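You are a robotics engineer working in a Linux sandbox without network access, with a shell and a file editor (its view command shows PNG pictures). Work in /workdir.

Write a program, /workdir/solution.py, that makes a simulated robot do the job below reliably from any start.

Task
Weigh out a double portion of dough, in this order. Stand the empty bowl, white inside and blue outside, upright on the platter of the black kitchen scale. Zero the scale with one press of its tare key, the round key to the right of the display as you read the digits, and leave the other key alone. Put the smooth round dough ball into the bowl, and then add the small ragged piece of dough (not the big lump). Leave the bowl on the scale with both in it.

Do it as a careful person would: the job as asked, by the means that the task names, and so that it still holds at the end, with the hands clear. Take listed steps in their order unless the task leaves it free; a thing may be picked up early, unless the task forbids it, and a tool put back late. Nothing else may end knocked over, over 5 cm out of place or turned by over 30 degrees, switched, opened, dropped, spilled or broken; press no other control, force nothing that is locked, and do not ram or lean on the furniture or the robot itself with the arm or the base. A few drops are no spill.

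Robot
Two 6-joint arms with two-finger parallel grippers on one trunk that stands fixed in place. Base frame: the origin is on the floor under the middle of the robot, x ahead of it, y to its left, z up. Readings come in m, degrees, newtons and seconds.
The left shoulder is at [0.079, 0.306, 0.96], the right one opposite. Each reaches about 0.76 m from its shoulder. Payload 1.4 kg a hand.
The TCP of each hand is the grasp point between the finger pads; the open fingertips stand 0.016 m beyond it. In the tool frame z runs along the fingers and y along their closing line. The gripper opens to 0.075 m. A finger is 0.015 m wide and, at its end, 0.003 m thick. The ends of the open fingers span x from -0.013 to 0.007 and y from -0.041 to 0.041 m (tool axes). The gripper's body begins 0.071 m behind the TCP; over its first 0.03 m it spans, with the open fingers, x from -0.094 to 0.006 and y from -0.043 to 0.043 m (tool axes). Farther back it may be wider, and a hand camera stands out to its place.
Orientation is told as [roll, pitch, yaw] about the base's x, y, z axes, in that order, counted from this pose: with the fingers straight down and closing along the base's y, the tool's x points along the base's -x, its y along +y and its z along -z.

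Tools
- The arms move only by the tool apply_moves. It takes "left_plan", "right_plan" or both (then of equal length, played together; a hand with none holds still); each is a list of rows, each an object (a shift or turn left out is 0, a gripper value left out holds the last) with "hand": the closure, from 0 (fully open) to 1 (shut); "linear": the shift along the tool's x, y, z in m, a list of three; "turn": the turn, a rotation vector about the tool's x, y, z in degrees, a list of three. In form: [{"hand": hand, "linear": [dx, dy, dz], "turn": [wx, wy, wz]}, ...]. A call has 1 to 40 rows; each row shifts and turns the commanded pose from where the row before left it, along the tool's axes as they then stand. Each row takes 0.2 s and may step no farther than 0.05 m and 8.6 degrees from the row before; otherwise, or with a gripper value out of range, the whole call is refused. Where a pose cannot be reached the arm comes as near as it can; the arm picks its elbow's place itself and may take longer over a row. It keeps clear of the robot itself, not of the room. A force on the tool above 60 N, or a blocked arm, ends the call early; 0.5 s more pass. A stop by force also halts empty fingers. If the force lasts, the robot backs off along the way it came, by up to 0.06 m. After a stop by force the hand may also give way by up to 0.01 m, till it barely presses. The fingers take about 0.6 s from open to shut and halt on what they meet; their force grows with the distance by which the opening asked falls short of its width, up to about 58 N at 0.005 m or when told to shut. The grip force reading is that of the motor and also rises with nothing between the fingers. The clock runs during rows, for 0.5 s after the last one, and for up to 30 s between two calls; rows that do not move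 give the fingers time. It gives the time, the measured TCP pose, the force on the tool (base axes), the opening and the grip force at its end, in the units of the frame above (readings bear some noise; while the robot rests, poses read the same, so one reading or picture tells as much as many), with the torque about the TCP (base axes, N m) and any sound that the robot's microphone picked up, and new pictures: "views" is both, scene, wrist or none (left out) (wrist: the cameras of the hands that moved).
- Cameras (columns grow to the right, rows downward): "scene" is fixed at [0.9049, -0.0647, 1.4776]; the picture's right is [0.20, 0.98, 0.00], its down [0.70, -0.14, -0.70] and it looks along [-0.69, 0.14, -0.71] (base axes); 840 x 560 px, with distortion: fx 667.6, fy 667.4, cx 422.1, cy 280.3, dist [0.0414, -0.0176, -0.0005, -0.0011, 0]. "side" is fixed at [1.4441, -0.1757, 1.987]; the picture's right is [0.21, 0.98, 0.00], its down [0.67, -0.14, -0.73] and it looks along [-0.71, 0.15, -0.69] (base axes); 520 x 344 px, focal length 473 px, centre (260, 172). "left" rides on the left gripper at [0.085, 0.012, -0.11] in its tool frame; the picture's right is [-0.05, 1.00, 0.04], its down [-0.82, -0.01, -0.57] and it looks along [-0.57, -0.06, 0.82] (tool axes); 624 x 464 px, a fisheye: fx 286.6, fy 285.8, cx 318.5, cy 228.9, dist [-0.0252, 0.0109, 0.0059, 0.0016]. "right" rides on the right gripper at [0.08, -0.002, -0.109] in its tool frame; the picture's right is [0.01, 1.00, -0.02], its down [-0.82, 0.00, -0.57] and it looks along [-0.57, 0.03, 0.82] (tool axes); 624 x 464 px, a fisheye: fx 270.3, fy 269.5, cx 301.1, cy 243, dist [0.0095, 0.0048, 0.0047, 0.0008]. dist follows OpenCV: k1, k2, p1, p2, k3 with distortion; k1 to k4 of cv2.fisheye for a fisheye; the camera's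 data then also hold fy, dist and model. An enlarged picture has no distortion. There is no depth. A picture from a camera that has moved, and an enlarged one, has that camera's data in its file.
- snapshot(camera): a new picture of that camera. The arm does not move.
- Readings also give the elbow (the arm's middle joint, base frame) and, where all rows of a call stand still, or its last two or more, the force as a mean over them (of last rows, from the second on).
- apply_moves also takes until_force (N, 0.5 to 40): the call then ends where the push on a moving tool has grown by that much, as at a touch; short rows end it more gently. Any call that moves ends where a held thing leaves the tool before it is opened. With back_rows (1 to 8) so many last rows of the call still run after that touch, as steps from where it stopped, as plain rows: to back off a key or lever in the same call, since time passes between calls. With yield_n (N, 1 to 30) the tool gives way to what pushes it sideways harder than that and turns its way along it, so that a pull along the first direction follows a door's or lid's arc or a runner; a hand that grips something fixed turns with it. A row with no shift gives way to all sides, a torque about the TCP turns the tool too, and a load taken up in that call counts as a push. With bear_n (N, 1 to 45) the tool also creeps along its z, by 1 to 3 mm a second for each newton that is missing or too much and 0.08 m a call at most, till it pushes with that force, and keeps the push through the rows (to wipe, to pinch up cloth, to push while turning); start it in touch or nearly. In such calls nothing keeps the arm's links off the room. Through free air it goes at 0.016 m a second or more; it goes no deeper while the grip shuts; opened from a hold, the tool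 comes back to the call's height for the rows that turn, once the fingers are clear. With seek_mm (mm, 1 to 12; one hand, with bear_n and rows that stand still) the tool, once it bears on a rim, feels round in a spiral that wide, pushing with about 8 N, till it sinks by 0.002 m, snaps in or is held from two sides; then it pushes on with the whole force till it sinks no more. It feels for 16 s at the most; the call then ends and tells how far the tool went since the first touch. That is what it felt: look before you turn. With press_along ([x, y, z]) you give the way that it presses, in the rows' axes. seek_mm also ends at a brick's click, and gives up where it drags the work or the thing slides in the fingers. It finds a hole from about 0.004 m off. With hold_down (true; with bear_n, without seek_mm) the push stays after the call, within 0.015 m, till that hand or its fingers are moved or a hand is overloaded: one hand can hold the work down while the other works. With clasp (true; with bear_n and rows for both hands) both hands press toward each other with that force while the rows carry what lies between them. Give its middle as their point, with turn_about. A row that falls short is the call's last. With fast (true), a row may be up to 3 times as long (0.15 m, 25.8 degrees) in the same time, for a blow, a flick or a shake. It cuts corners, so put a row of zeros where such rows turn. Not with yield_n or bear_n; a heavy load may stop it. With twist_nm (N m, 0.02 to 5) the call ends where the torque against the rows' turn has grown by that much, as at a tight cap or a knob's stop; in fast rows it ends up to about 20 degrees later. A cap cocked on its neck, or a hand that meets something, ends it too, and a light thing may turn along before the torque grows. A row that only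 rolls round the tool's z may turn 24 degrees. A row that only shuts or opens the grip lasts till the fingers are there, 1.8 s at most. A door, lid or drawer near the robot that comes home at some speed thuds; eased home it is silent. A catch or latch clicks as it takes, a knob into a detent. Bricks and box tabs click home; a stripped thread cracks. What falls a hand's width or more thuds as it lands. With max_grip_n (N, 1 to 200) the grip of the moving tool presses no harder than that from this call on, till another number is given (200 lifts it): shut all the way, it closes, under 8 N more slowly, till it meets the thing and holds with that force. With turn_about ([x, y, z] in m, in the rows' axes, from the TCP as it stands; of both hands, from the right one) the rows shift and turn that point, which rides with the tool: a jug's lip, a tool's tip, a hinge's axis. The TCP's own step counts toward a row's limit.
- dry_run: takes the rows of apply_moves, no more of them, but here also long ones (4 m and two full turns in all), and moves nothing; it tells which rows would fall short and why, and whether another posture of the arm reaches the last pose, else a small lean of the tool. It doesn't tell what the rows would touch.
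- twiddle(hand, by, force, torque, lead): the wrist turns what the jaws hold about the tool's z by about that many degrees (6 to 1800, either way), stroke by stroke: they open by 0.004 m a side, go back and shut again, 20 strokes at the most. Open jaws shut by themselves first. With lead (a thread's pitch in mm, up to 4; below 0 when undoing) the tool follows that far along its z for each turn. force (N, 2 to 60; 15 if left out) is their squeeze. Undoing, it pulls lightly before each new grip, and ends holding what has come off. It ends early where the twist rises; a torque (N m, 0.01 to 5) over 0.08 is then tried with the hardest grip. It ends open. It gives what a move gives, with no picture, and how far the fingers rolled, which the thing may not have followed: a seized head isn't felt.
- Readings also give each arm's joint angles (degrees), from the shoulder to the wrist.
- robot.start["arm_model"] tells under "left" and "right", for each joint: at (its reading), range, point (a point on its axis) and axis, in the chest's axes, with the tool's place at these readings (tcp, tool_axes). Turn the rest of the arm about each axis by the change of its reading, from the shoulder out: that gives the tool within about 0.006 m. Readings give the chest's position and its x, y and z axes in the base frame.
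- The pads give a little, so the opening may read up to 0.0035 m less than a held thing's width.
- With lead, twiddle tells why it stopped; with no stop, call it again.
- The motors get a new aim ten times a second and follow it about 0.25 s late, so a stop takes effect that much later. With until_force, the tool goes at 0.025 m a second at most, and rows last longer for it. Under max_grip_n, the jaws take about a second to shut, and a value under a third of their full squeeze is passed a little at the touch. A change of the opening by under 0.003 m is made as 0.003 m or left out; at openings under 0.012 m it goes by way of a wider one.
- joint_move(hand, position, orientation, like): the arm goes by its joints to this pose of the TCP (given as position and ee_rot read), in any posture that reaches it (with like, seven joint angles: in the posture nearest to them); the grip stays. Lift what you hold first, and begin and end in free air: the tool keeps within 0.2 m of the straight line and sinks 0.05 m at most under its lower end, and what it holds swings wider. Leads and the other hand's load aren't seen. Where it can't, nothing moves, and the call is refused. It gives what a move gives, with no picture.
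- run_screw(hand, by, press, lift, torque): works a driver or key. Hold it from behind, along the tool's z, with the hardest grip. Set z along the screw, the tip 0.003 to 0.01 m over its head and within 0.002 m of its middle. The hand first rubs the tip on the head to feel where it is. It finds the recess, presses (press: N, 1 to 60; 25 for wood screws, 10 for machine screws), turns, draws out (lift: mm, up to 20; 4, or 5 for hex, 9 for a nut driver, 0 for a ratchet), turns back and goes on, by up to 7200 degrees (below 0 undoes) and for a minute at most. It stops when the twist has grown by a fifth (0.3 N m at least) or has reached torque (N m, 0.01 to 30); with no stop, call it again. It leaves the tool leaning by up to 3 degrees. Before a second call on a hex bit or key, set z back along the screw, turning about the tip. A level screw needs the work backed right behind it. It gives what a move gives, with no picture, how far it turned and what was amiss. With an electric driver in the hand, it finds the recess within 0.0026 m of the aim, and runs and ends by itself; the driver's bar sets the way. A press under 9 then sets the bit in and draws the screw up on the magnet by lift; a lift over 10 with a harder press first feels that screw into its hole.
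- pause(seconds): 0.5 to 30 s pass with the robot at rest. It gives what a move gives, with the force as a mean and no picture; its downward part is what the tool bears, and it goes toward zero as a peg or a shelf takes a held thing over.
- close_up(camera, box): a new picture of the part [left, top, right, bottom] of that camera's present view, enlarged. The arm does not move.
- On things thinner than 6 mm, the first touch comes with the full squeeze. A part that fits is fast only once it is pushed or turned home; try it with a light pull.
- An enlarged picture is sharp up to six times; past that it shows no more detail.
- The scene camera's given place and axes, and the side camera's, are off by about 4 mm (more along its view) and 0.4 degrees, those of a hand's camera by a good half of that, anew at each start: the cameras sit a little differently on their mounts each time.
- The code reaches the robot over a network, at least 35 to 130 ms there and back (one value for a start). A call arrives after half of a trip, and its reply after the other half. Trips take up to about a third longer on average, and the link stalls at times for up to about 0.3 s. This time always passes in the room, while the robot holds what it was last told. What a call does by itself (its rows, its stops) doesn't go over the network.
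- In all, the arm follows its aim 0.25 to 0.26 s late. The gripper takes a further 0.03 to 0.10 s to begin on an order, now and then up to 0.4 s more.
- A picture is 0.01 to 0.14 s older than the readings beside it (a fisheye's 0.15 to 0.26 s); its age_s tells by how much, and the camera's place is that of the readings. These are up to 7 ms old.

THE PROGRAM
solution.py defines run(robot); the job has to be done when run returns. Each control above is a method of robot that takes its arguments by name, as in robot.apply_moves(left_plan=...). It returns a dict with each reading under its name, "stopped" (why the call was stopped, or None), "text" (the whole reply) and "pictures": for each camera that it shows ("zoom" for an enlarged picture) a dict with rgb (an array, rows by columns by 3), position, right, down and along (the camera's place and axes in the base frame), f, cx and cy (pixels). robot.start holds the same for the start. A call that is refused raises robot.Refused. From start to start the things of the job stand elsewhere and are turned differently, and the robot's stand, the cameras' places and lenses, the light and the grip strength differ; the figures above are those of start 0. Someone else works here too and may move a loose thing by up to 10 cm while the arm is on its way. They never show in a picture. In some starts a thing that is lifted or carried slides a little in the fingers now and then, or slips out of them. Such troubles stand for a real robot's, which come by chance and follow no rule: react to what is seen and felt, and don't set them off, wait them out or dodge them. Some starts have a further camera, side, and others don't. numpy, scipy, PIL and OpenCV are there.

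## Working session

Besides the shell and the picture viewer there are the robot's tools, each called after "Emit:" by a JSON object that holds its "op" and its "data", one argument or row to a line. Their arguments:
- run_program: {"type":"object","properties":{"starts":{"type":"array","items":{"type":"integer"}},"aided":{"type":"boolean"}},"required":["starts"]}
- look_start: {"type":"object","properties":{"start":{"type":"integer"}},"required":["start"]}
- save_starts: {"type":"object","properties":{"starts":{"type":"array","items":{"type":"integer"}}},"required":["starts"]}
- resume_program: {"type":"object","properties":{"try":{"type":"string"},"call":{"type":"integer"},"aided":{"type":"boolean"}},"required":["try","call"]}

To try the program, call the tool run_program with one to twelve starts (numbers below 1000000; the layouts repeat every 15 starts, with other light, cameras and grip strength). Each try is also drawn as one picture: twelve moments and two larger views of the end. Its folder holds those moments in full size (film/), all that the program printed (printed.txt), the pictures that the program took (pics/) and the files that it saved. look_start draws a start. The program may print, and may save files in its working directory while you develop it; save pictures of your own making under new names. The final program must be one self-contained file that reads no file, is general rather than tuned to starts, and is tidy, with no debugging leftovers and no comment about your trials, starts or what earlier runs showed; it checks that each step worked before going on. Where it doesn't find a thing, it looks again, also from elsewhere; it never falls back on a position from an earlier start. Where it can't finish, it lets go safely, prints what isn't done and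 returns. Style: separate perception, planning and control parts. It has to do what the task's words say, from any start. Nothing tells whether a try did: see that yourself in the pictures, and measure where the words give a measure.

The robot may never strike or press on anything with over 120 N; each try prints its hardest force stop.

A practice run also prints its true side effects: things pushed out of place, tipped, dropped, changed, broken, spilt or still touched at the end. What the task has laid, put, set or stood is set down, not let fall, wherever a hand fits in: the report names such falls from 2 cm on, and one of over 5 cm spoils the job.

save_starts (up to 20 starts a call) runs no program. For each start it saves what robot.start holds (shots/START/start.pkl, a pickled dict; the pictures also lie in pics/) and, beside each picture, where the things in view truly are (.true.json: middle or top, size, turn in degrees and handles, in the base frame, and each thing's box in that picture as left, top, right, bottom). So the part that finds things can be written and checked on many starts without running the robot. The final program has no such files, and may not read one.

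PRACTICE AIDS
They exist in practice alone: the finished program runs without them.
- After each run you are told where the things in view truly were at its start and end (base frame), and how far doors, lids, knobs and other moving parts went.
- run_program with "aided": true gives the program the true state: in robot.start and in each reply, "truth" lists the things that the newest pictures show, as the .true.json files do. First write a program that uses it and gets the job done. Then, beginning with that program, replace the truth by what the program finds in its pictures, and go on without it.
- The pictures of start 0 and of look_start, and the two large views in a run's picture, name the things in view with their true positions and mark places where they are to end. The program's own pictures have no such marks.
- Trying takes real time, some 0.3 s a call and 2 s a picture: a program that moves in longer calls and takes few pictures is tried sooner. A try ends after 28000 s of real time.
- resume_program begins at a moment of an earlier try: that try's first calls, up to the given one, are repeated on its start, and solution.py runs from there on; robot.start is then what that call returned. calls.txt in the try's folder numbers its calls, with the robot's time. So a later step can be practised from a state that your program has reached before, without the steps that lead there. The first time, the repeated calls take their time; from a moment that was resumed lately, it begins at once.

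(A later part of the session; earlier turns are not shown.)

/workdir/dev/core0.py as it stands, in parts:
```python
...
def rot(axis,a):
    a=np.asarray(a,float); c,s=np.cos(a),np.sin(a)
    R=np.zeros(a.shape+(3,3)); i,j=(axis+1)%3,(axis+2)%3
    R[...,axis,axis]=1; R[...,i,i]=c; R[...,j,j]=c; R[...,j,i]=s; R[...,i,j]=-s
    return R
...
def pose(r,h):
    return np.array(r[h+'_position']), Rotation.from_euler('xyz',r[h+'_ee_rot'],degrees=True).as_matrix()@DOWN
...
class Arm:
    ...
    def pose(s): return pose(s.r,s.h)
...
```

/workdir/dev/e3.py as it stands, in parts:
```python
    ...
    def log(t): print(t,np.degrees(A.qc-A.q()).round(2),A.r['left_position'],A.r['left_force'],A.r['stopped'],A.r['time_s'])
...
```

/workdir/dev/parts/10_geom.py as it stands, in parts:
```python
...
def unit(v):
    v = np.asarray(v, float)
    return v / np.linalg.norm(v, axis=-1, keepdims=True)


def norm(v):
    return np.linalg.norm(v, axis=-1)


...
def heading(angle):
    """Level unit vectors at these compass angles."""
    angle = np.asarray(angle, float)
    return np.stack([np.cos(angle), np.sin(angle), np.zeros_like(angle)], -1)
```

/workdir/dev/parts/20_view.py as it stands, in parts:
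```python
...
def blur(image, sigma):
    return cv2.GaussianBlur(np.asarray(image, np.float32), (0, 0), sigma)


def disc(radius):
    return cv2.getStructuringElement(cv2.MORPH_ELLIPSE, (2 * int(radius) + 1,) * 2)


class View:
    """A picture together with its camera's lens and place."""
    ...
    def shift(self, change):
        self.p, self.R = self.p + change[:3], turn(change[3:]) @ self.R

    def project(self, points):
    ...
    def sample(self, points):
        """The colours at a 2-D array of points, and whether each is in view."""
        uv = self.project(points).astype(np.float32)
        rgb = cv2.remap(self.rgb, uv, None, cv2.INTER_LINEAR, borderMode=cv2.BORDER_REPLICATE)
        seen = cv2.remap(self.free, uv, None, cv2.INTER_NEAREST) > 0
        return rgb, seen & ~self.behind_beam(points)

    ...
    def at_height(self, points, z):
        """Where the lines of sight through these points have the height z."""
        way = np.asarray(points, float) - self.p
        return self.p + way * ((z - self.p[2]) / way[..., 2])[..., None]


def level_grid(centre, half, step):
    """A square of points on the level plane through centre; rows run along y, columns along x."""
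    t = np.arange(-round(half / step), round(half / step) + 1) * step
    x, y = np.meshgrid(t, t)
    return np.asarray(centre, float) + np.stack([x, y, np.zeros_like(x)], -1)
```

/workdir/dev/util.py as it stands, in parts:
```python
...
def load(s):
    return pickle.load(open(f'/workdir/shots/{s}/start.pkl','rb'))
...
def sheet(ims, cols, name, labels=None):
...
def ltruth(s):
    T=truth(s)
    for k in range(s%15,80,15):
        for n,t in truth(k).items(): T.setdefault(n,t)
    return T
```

View /workdir/view/b.png

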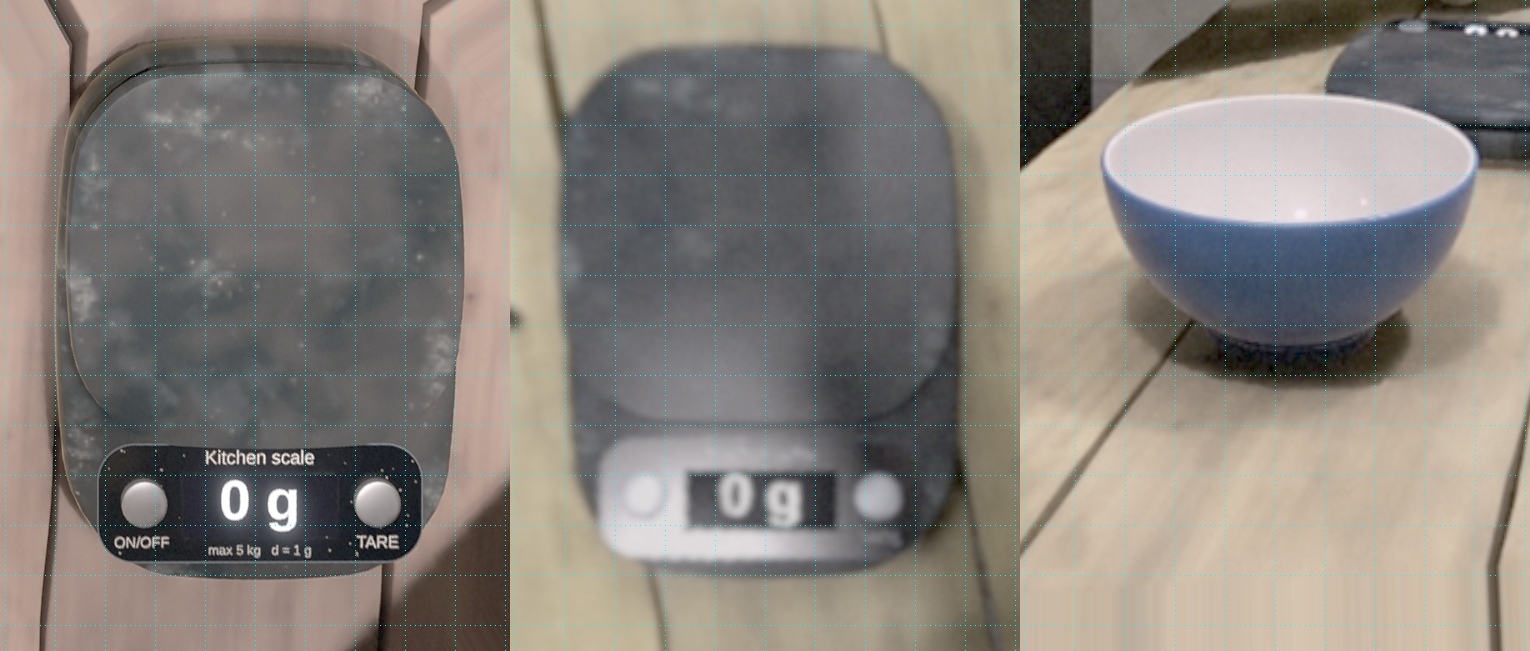

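```bash
cd /workdir/dev; cat > parts/00_head.py <<'E'
"""Weigh out a double portion of dough: bowl on the scale, tare, dough ball in, ragged piece in.

Perception finds the hands' true places by matching their pictures to the table's grain in the
scene picture, and the things by their shapes. Planning picks grasps and paths that keep the hand
clear of the robot's own beam and of the things. Control moves the soft arms and checks each step.
"""
import copy
import itertools
from dataclasses import dataclass

import cv2
import numpy as np
from scipy.linalg import block_diag
from scipy.optimize import least_squares
from scipy.spatial.transform import Rotation

# The robot: the beam that carries both arms, and the fingers (tool frame).
BEAM_LOW, BEAM_HIGH = np.array([-0.08, -0.43, 0.80]), np.array([0.16, 0.43, 0.86])
FULL_GAP = 0.075
TIP_Z = 0.016

# Nominal sizes in m. The table's height is only the first guess of a measurement.
TABLE_GUESS = 0.72
BOWL_RADIUS, BOWL_HEIGHT, BOWL_FLOOR, BOWL_FOOT = 0.0745, 0.068, 0.011, 0.033
SCALE_HALF = np.array([0.080, 0.106])
DISPLAY_TO_MIDDLE, DISPLAY_TO_PLATTER = 0.075, 0.103
PLATTER_HEIGHT, KEY_HEIGHT, KEY_RADIUS, KEY_SIDE = 0.028, 0.022, 0.009, 0.047
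BALL_RADIUS, PIECE_HEIGHT = 0.0125, 0.018


E
cat > parts/30_things.py <<'E'
@dataclass
class Bowl:
    rim: np.ndarray  # the middle of the rim
    axis: np.ndarray
    radius: float
    score: float = 0.0

    @property
    def foot(self):
        return self.rim - BOWL_HEIGHT * self.axis


@dataclass
class Scale:
    display: np.ndarray  # the middle of the display, at the keys' height
    angle: float  # the heading in which the digits are read, from left to right
    score: float = 0.0
    key_score: float = 0.0  # how plainly the tare key itself was seen

    def point(self, right, back, up=0.0):
        return self.display + rot(2, self.angle) @ [right, back, up]

    @property
    def tare_key(self):
        return self.point(KEY_SIDE, 0)

    @property
    def platter(self):
        return self.point(0, DISPLAY_TO_PLATTER, PLATTER_HEIGHT - KEY_HEIGHT)

    def covers(self, points, margin=0.0):
        local = (points - self.point(0, DISPLAY_TO_MIDDLE)) @ rot(2, self.angle)
        return (np.abs(local[..., :2]) < SCALE_HALF + margin).all(-1)


@dataclass
class Dough:
    kind: str  # "ball" or "piece"
    middle: np.ndarray
    angle: float  # the heading of its length
    length: float
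    width: float
    score: float = 0.0


def edge_field(level, seen, sigma, floor):
    """Gradient directions, near unit length where the gradient is well above floor."""
    gy, gx = np.gradient(blur(level, sigma))
    scale = cv2.erode(seen.astype(np.uint8), disc(2)) / (np.hypot(gx, gy) + floor)
    return np.dstack([gx * scale, gy * scale]).astype(np.float32)


def ring_score(field, radius):
    """For each pixel, how much of a circle round it is the edge of something brighter inside (at most 1)."""
    t = np.arange(-int(radius) - 2, int(radius) + 3)
    x, y = np.meshgrid(t, t)
    r = np.hypot(x, y) + 1e-9
    band = np.maximum(0, 1 - np.abs(r - radius))
    return -sum(cv2.filter2D(field[..., k], -1, (band * c / r / band.sum()).astype(np.float32),
                             borderType=cv2.BORDER_CONSTANT) for k, c in enumerate((x, y)))


def peaks(score, apart, floor, most):
    """Row and column of the highest local maxima."""
    score = score.astype(np.float32)
    found = np.argwhere((score >= cv2.dilate(score, np.ones((2 * apart + 1,) * 2))) & (score > floor))
    return sorted(map(tuple, found), key=lambda at: -score[at])[:most]


def circle_points(middle, axis, radius, count):
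    """Points of a circle, and their outward directions."""
    u = unit(np.cross([0, 1, 0], axis))
    a = np.arange(count)[:, None] * 2 * np.pi / count
    outward = np.cos(a) * u + np.sin(a) * np.cross(axis, u)
    return middle + radius * outward, outward


def whiteness(rgb):
    return np.log(rgb.min(-1) + 20)


def fit_rim(view, bowl, held=False):
    """Fits the rim's circle to the edge of the white inside: a standing bowl's place and size, a held one's pose."""
    def model(x):
        if held:
            return Bowl(bowl.rim + x[:3], unit(bowl.axis + np.r_[x[3:], 0] / bowl.radius), bowl.radius)
        return Bowl(bowl.rim + np.r_[x[:2], 0], UP, bowl.radius + x[2])

    def misses(x, rays):
        b = model(x)
        hits = view.p + rays * ((b.rim - view.p) @ b.axis / (rays @ b.axis))[:, None]
        return norm(hits - b.rim) - b.radius

    x = np.zeros(5 if held else 3)
    for reach in (0.016, 0.008, 0.004) if held else (0.008, 0.004):
        b = model(x)
        ring, outward = circle_points(b.rim, b.axis, b.radius, 120)
        strip = ring[:, None] + np.arange(-reach - 0.002, reach + 0.0021, 0.0005)[:, None] * outward[:, None]
        rgb, seen = view.sample(strip)
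        fall = -np.gradient(blur(np.exp(whiteness(rgb)), 1.0), axis=1)[:, 4:-4]
        rows = np.flatnonzero(seen.all(1) & (fall.max(1) > 1.5))
        if len(rows) < 25:
            return None
        rays = unit(strip[rows, fall[rows].argmax(1) + 4] - view.p)
        x = least_squares(lambda x: np.r_[misses(x, rays), 0.1 * x], x, loss="cauchy", f_scale=0.0007,
                          x_scale=0.001).x
    b = model(x)
    b.score = (np.abs(misses(x, rays)) < 0.0015).sum() / max(seen.all(1).sum(), 60)
    return b


def blueness(view, bowl):
    """How much bluer than the inside the bowl's outside is on the side toward the camera."""
    toward = np.arctan2(*(view.p - bowl.rim)[1::-1])
    outward = heading(toward + np.linspace(-1.2, 1.2, 25))[:, None]
    depth = np.linspace(0.001, 0.02, 12)[:, None]
    wall, seen = view.sample(bowl.rim + outward * (bowl.radius + 0.001 - 0.2 * depth) - depth * UP)
    inside = view.sample(bowl.rim - outward * 3 * depth)[0]
    tint = [np.log((rgb[..., 2] + 8) / (rgb[..., 0] + 8)) for rgb in (wall, inside)]
    return np.median(tint[0].max(1)[seen.any(1)]) - np.median(tint[1]) if seen.any() else 0.0


def find_bowl(view, stand_z, near, reach):
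    """The upright bowl whose foot is at the height stand_z, within reach of near."""
    step = 0.003
    grid = level_grid([*near[:2], stand_z + BOWL_HEIGHT], reach + 0.09, step)
    rgb, seen = view.sample(grid)
    field = edge_field(whiteness(rgb), seen, 1.0, 0.04)
    score = np.max([ring_score(field, size * BOWL_RADIUS / step) for size in (0.95, 1.0, 1.05)], 0)
    score[norm((grid - near)[..., :2]) > reach] = 0
    for at in peaks(score, 8, 0.2, 4):
        bowl = fit_rim(view, Bowl(grid[at], UP, BOWL_RADIUS))
        if bowl and bowl.score > 0.6 and abs(bowl.radius / BOWL_RADIUS - 1) < 0.1:
            from_above = unit(view.p - bowl.rim)[2] > 0.85 or norm((view.p - bowl.rim)[:2]) < 0.15
            if from_above or blueness(view, bowl) > 0.15:
                return bowl
    return None


def scale_outline():
    """Points of the scale's rounded outline, measured from its display, and their outward directions."""
    a = np.arange(56) * 2 * np.pi / 56
    c = np.stack([np.cos(a), np.sin(a)], -1)
    c /= (c ** 4).sum(-1, keepdims=True) ** 0.25
    return c * SCALE_HALF + [0, DISPLAY_TO_MIDDLE], unit(c ** 3 / SCALE_HALF)


def find_scale(view, table_z, near, reach):
    """The scale whose display is within reach of near: lit digits between two keys, at one end of a dark body."""
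    step = 0.002
    grid = level_grid([*near[:2], table_z + KEY_HEIGHT], reach + 0.22, step)
    rgb, seen = view.sample(grid)
    level = np.log(rgb.mean(-1) + 15)
    strokes = blur(cv2.morphologyEx(level, cv2.MORPH_TOPHAT, disc(3)) * seen, 3.5)
    strokes[norm((grid - near)[..., :2]) > reach] = 0
    keys = cv2.dilate(ring_score(edge_field(level, seen, 0.8, 0.08), KEY_RADIUS / step), np.ones((3, 3)))
    field = edge_field(level, seen, 2.0, 0.04)
    outline, outward = scale_outline()
    angles = np.radians(np.arange(0, 360, 3))
    turns = rot(2, angles)[:, :2, :2].transpose(0, 2, 1)
    nudges = np.array(list(itertools.product(range(-4, 5), repeat=2)))
    best = None
    for peak in peaks(strokes, 8, 0.1, 10):
        cells = np.array(peak) + nudges

        def values(image, offsets):
            at = cells[:, None, None] + np.rint(offsets @ turns / step).astype(int)[..., ::-1]
            return image[at[..., 0], at[..., 1]]

        score = ((values(field, outline) * (outward @ turns)).sum(-1).mean(-1)
                 + values(keys, np.array([[-KEY_SIDE, 0], [KEY_SIDE, 0]])).mean(-1)
                 + np.minimum(values(strokes, np.zeros((1, 2)))[..., 0], 0.5))
        i, k = np.unravel_index(score.argmax(), score.shape)
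        if score[i, k] > (best.score if best else 0.75):
            best = Scale(grid[tuple(cells[i])], angles[k], score[i, k])
    return best and fit_keys(view, best)


def fit_keys(view, scale):
    """Sets the scale's place by the round edges of its two keys."""
    step = 0.0004
    found, scores = [], []
    for side in (-KEY_SIDE, KEY_SIDE):
        grid = level_grid(scale.point(side, 0), 0.02, step)
        rgb, seen = view.sample(grid)
        field = edge_field(np.log(rgb.mean(-1) + 60), seen, 1.5, 0.008)
        score = np.max([ring_score(field, size * KEY_RADIUS / step) for size in (0.9, 1.0, 1.1)], 0)
        score[norm(grid - scale.point(side, 0)) > 0.008] = 0
        scores.append(score.max())
        found.append(grid.reshape(-1, 3)[score.argmax()])
    plain = [s > 0.4 for s in scores]
    angle, display = scale.angle, scale.display
    if all(plain) and abs(norm(found[1] - found[0]) / (2 * KEY_SIDE) - 1) < 0.08:
        angle = np.arctan2(*(found[1] - found[0])[1::-1])
    if plain[1]:
        display = found[1] - KEY_SIDE * heading(angle)
    elif plain[0]:
        display = found[0] + KEY_SIDE * heading(angle)
    return Scale(display, angle, scale.score, scores[1])


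def facing_grid(view, middle, half, step):
    """A square of points round middle, at right angles to the line of sight."""
    along = unit(middle - view.p)
    right = unit(np.cross(view.R[:, 1], along))
    return middle + level_grid([0, 0, 0], half, step) @ np.array([right, np.cross(along, right), along])


def trace_outline(level, middle):
    """The closed line round middle along which the picture darkens most outward, and the darkening along it."""
    radii, count = np.arange(8, 68), 64
    ways = heading(np.arange(count) * 2 * np.pi / count)[:, :2]
    polar = cv2.remap(blur(level, 1.2), (middle + radii[:, None] * ways[:, None]).astype(np.float32), None,
                      cv2.INTER_LINEAR, borderMode=cv2.BORDER_REPLICATE)
    ground = np.median(polar[:, -8:])
    bright = np.clip((polar - ground) / max(np.median(polar[:, :8]) - ground, 0.1), -0.1, 1)
    fall = -np.gradient(polar, axis=1)
    gain = np.minimum(fall, 0.08) / 0.08 + 0.5 * np.cumsum(bright - 0.4, axis=1)
    bend = 0.05 * (radii[:, None] - radii) ** 2
    total, back = np.zeros(len(radii)), []
    for k in range(3 * count):
        back.append((total - bend).argmax(1))
        total = (total - bend).max(1) + gain[k % count]
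    path = [total.argmax()]
    for links in back[:0:-1]:
        path.append(links[path[-1]])
    path = np.array(path[::-1][count:2 * count])
    rows = np.arange(count)
    contrast = polar[rows, np.maximum(path - 5, 0)] - polar[rows, np.minimum(path + 5, len(radii) - 1)]
    return middle + radii[path, None] * ways, contrast


def examine_dough(view, spot, stand_z):
    """Tells whether the bright spot is the round ball, the ragged piece or neither."""
    step = 0.0005
    grid = facing_grid(view, spot, 0.04, step)
    rgb, seen = view.sample(grid)
    level = np.log(rgb[..., 1] + 8)
    field = edge_field(level, seen, 1.5, 0.015)
    sizes = BALL_RADIUS * np.linspace(0.88, 1.12, 7)
    rings = np.array([ring_score(field, size / step) for size in sizes]) * (norm(grid - spot) < 0.014)
    k, i, j = np.unravel_index(rings.argmax(), rings.shape)
    middle = np.array([j, i], float) if rings.max() > 0.5 else np.full(2, len(grid) // 2, float)
    for _ in range(2):
        outline, contrast = trace_outline(level, middle)
        m = cv2.moments(outline.astype(np.float32))
        middle = np.array([m["m10"], m["m01"]]) / m["m00"]
    radius = np.sqrt(m["m00"] / np.pi) * step
    inner = cv2.erode(cv2.fillPoly(np.zeros(level.shape, np.uint8), [outline.astype(np.int32)], 1), disc(6)) > 0
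    creases = cv2.morphologyEx(blur(level, 1.2), cv2.MORPH_BLACKHAT, disc(6))[inner].mean() if inner.any() else 0
    round_part = (np.abs(norm(outline - [j, i]) * step - sizes[k]) < 0.001).mean()
    edge = grid[0, 0] + outline @ np.array([grid[0, 1] - grid[0, 0], grid[1, 0] - grid[0, 0]])
    flat = view.at_height(edge, stand_z + PIECE_HEIGHT / 2)
    return dict(ring=rings.max(), size=sizes[k], round=round_part, radius=radius, creases=creases, c25=np.percentile(contrast, 25), c50=np.median(contrast),
                ball=view.at_height(grid[i, j], stand_z + BALL_RADIUS), flat=flat, rgb=rgb, outline=outline, dims=sorted(cv2.minAreaRect(outline.astype(np.float32))[1]))


def bright_spots(view, stand_z, near, reach, allowed):
    """Places where something of a dough portion's size is brighter than all round it."""
    grid = level_grid([*near[:2], stand_z + 0.011], reach, 0.003)
    seen = view.sample(grid)[1] & allowed(grid) & (norm((grid - near)[..., :2]) < reach)
    uv = view.project(grid)
    per_metre = (view.focal[0] / (norm(grid - view.p) if view.fisheye else (grid - view.p) @ view.R[:, 2]))[..., None]
    level = blur(np.log(view.rgb[..., 1] + 8), 1.0)

    def ring(radius, count):
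        ways = heading(np.arange(count) * 2 * np.pi / count)[:, :2]
        return np.sort([cv2.remap(level, (uv + radius * per_metre * way).astype(np.float32), None, cv2.INTER_LINEAR,
                                  borderMode=cv2.BORDER_REPLICATE) for way in ways], 0)

    score = ring(0.005, 6)[1:5].mean(0) - np.minimum(ring(0.018, 16)[-4], ring(0.029, 16)[-3])
    return [grid[at] for at in peaks(blur(score, 1.0) * seen, 7, 0.06, 12)]


E
cat > head.py <<'E'
import glob,sys
exec(compile(''.join(open(f).read() for f in sorted(glob.glob('/workdir/dev/parts/*.py'))),'/workdir/dev/all.py','exec'))
open('/workdir/dev/all.py','w').write(''.join(open(f).read() for f in sorted(glob.glob('/workdir/dev/parts/*.py'))))
cv2.setNumThreads(1)
from core0 import pose, Kin
from util import *
np.set_printoptions(suppress=True,linewidth=200,precision=4)
def mask_hand(v,P,R,gap):
    for s in (-1,1):
        g=gap/2
        pts=np.array([[x,s*(g+t),z] for x,z,T in [(.007,.016,.003),(-.005,.016,.003),(.007,-.062,.028),(-.09,-.062,.028),(-.09,-.05,.028),(.007,-.05,.028)] for t in (0,T)])
        pts=np.concatenate([pts[:,None]*(1-t)+pts[None]*t for t in (0,.25,.5)]).reshape(-1,3)
        uv=v.project(P+pts@R.T); uv=uv[uv[:,0]>-5000]
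        cv2.fillConvexPoly(v.free,cv2.convexHull(uv.astype(np.int32)),0)
    pts=np.array([[x,y,z] for x in (-.094,.006) for y in (-.06,.06) for z in (-.058,-.085,-.13)])
    uv=v.project(P+pts@R.T); uv=uv[uv[:,0]>-5000]
    cv2.fillConvexPoly(v.free,cv2.convexHull(uv.astype(np.int32)),0)
    v.free=cv2.erode(v.free,disc(8))
SUR={**pickle.load(open('/workdir/dev/sur0.pkl','rb')),**pickle.load(open('/workdir/dev/sur1.pkl','rb'))}
def views(s):
    S=load(s); z,dr,p,R=SUR[s]
    a=View(S['pictures']['scene']); a.shift(dr[:6])
    v=View(S['pictures']['left']); mask_hand(v,*pose(S,'left'),.075); v.p,v.R=p,R
    return z,a,v
E
cat > t_det.py <<'E'
from head import *; import time
from multiprocessing import Pool
C=np.array([.35,0.05,.72])
def f(s):
    z,a,v=views(s); T=ltruth(s); out=[];cands=[]
    for n,w in enumerate((a,v)):
        t=time.time(); b=find_bowl(w,z,C,.65); sc=find_scale(w,z,C,.65)
        eb=(b.rim-T['cereal bowl']['centre'])[:2]*1e3 if b else [np.nan]*2; es=(sc.tare_key-T['tare key']['centre'])[:2]*1e3 if sc else [np.nan]*2
        out.append([*eb,b.radius*1e3 if b else np.nan,b.score if b else np.nan,*es,*(((np.degrees(sc.angle)-T['kitchen scale']['yaw']+180)%360-180,sc.score,sc.key_score) if sc else [np.nan]*3),time.time()-t])
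        if n==0: sc0,b0=sc,b
        for sp in bright_spots(w,z,C,.65,lambda g:(~sc0.covers(w.at_height(g,z+.022)) if sc0 else True)&(g[...,0]>0)):
            d=examine_dough(w,sp,z); d['s']=s;d['n']=n
            d['lab']=1 if norm((sp-T['dough ball']['centre'])[:2])<.03 else 2 if norm((sp-T['torn dough piece']['centre'])[:2])<.035 else 0
            d['rgb']=d['rgb'].astype(np.uint8); cands.append(d)
    return out,cands
if __name__=='__main__':
    R=Pool(2).map(f,range(80)); A=np.array([r[0] for r in R]); pickle.dump(sum((r[1] for r in R),[]),open('cands.pkl','wb'))
    np.set_printoptions(precision=2)
    for n in (0,1):
        print(np.nanpercentile(A[:,n],[0,5,50,95,100],axis=0)); print('no bowl',np.where(np.isnan(A[:,n,0]))[0],'no scale',np.where(np.isnan(A[:,n,4]))[0])
    print(np.nanpercentile(A[:,0]-A[:,1],[0,5,50,95,100],axis=0))
E
export OMP_NUM_THREADS=1; time python3 t_det.py
cat > t_c.py <<'E'
from head import *
C=pickle.load(open('cands.pkl','rb')); np.set_printoptions(precision=3)
K=['ring','size','round','radius','creases','c25','c50']
for n in (0,1):
  for lab in (1,2,0):
    c=[d for d in C if d['lab']==lab and d['n']==n]; print(n,lab,len(c),len({d['s'] for d in c}),K); print(np.percentile([[d[k] for k in K]+d['dims'] for d in c],[0,5,50,95,100],axis=0))
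def im(d): return cv2.polylines(d['rgb'].copy(),[d['outline'].astype(np.int32)],True,(255,0,0))
sel=sorted([d for d in C if d['lab']==1],key=lambda d:d['ring'])[:10]+sorted([d for d in C if d['lab']==2],key=lambda d:d['c25'])[:10]+sorted([d for d in C if d['lab']==0],key=lambda d:-d['ring'])[:10]+sorted([d for d in C if d['lab']==0 and d['radius']>.011],key=lambda d:-d['c25'])[:20]
sheet([im(d) for d in sel],10,'a.png',['%d/%d %.2f %.2f'%(d['s'],d['n'],d['ring'],d['c25']) for d in sel])
E
python3 t_c.py
```

```text
[[-11.22 -17.26  72.8    0.96  -5.05  -9.75  -6.     1.23   0.5    0.51]
 [ -4.08  -6.14  73.09   0.98  -3.02  -6.65  -0.54   1.72   0.79   0.52]
 [ -0.7   -1.43  73.76   1.     0.67  -2.15   0.04   1.94   0.91   0.54]
 [  2.5    4.37  74.49   1.     6.19   2.78   0.91   2.1    0.95   0.6 ]
 [  6.87   7.63  76.19   1.     8.06  13.14   2.64   2.12   0.95   0.64]]
no bowl [] no scale []
[[ -4.63 -14.51  73.18   0.78  -5.98  -7.64 -13.     1.     0.44   0.4 ]
 [ -2.67  -7.82  73.9    0.83  -4.29  -5.3   -1.01   1.14   0.8    0.42]
 [  0.88  -2.17  75.34   0.97  -0.98  -0.65   0.08   1.65   0.92   0.48]
 [  5.74   4.27  76.85   1.     2.58   4.4    5.26   1.92   0.94   0.56]
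 [ 10.78   7.2   77.94   1.    13.3   14.84  11.18   2.03   0.95   0.61]]
no bowl [ 7 12 18 19 48 57 64 77 78] no scale []
[[ -6.59  -2.76  -4.07  -0.   -11.84 -19.58 -16.93  -0.28  -0.41  -0.07]
 [ -4.3   -0.75  -3.1    0.     0.    -3.22  -5.55   0.04  -0.14  -0.02]
 [ -2.02   0.57  -1.45   0.02   1.95  -1.6    0.03   0.3   -0.01   0.08]
 [ -0.14   2.76  -0.37   0.17   3.71   0.68   1.12   0.7    0.12   0.14]
 [  0.23   3.37   0.87   0.22  10.54  18.78  13.06   0.97   0.51   0.19]]
0 1 79 79 ['ring', 'size', 'round', 'radius', 'creases', 'c25', 'c50']
[[  0.465   0.011   0.078   0.008   0.      0.001   0.047  22.828  46.024]
 [  0.743   0.011   0.242   0.011   0.      0.174   0.342  39.854  49.767]
 [  0.84    0.014   0.688   0.013   0.      0.512   0.607  50.939  55.982]
 [  0.878   0.014   1.      0.015   0.005   0.722   1.01   58.469  63.876]
 [  0.903   0.014   1.      0.027   0.022   0.888   1.157 106.765 130.941]]
0 2 80 80 ['ring', 'size', 'round', 'radius', 'creases', 'c25', 'c50']
[[  0.477   0.011   0.156   0.012   0.011   0.178   0.283  36.12   56.995]
 [  0.53    0.011   0.172   0.013   0.015   0.258   0.421  38.973  59.94 ]
 [  0.605   0.014   0.281   0.016   0.029   0.447   0.558  51.689  77.488]
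 [  0.675   0.014   0.47    0.017   0.054   0.66    0.748  63.666  91.075]
 [  0.729   0.014   0.609   0.021   0.061   0.693   1.087  73.28  100.574]]
0 0 801 80 ['ring', 'size', 'round', 'radius', 'creases', 'c25', 'c50']
[[  0.174   0.011   0.      0.005   0.     -0.086  -0.001  15.994  23.427]
 [  0.273   0.011   0.031   0.009   0.002  -0.001   0.042  25.566  50.024]
 [  0.394   0.012   0.141   0.02    0.01    0.044   0.137  62.285 106.286]
 [  0.559   0.014   0.344   0.028   0.06    0.516   0.838 105.648 133.413]
 [  0.7     0.014   0.625   0.03    0.272   1.087   1.309 114.516 134.   ]]
1 1 45 45 ['ring', 'size', 'round', 'radius', 'creases', 'c25', 'c50']
[[  0.244   0.011   0.031   0.009   0.     -0.      0.036  26.976  52.231]
 [  0.32    0.011   0.222   0.012   0.      0.306   0.406  40.221  53.055]
 [  0.814   0.014   0.734   0.014   0.      0.491   0.562  52.16   56.423]
 [  0.863   0.014   1.      0.02    0.001   0.691   0.803  57.362 108.357]
 [  0.884   0.014   1.      0.025   0.007   0.763   0.84   97.441 110.885]]
1 2 78 78 ['ring', 'size', 'round', 'radius', 'creases', 'c25', 'c50']
[[  0.403   0.011   0.125   0.012   0.004  -0.036   0.121  43.301  56.157]
 [  0.479   0.011   0.188   0.016   0.006   0.271   0.369  50.137  77.182]
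 [  0.606   0.014   0.25    0.018   0.017   0.406   0.537  56.455  89.059]
 [  0.673   0.014   0.315   0.019   0.029   0.61    0.725  65.282  94.302]
 [  0.774   0.014   0.484   0.022   0.033   0.692   0.936  70.059 125.998]]
1 0 834 80 ['ring', 'size', 'round', 'radius', 'creases', 'c25', 'c50']
[[  0.111   0.011   0.      0.004   0.     -0.025   0.002  15.981  15.981]
 [  0.238   0.011   0.031   0.011   0.      0.001   0.037  28.097  61.051]
 [  0.337   0.012   0.109   0.02    0.004   0.036   0.078  63.761 102.881]
 [  0.456   0.014   0.297   0.028   0.026   0.092   0.247 103.833 128.861]
 [  0.549   0.014   0.516   0.029   0.116   0.459   0.9   115.573 133.999]]
real	1m25.518s
user	2m42.694s
sys	0m5.040s
```

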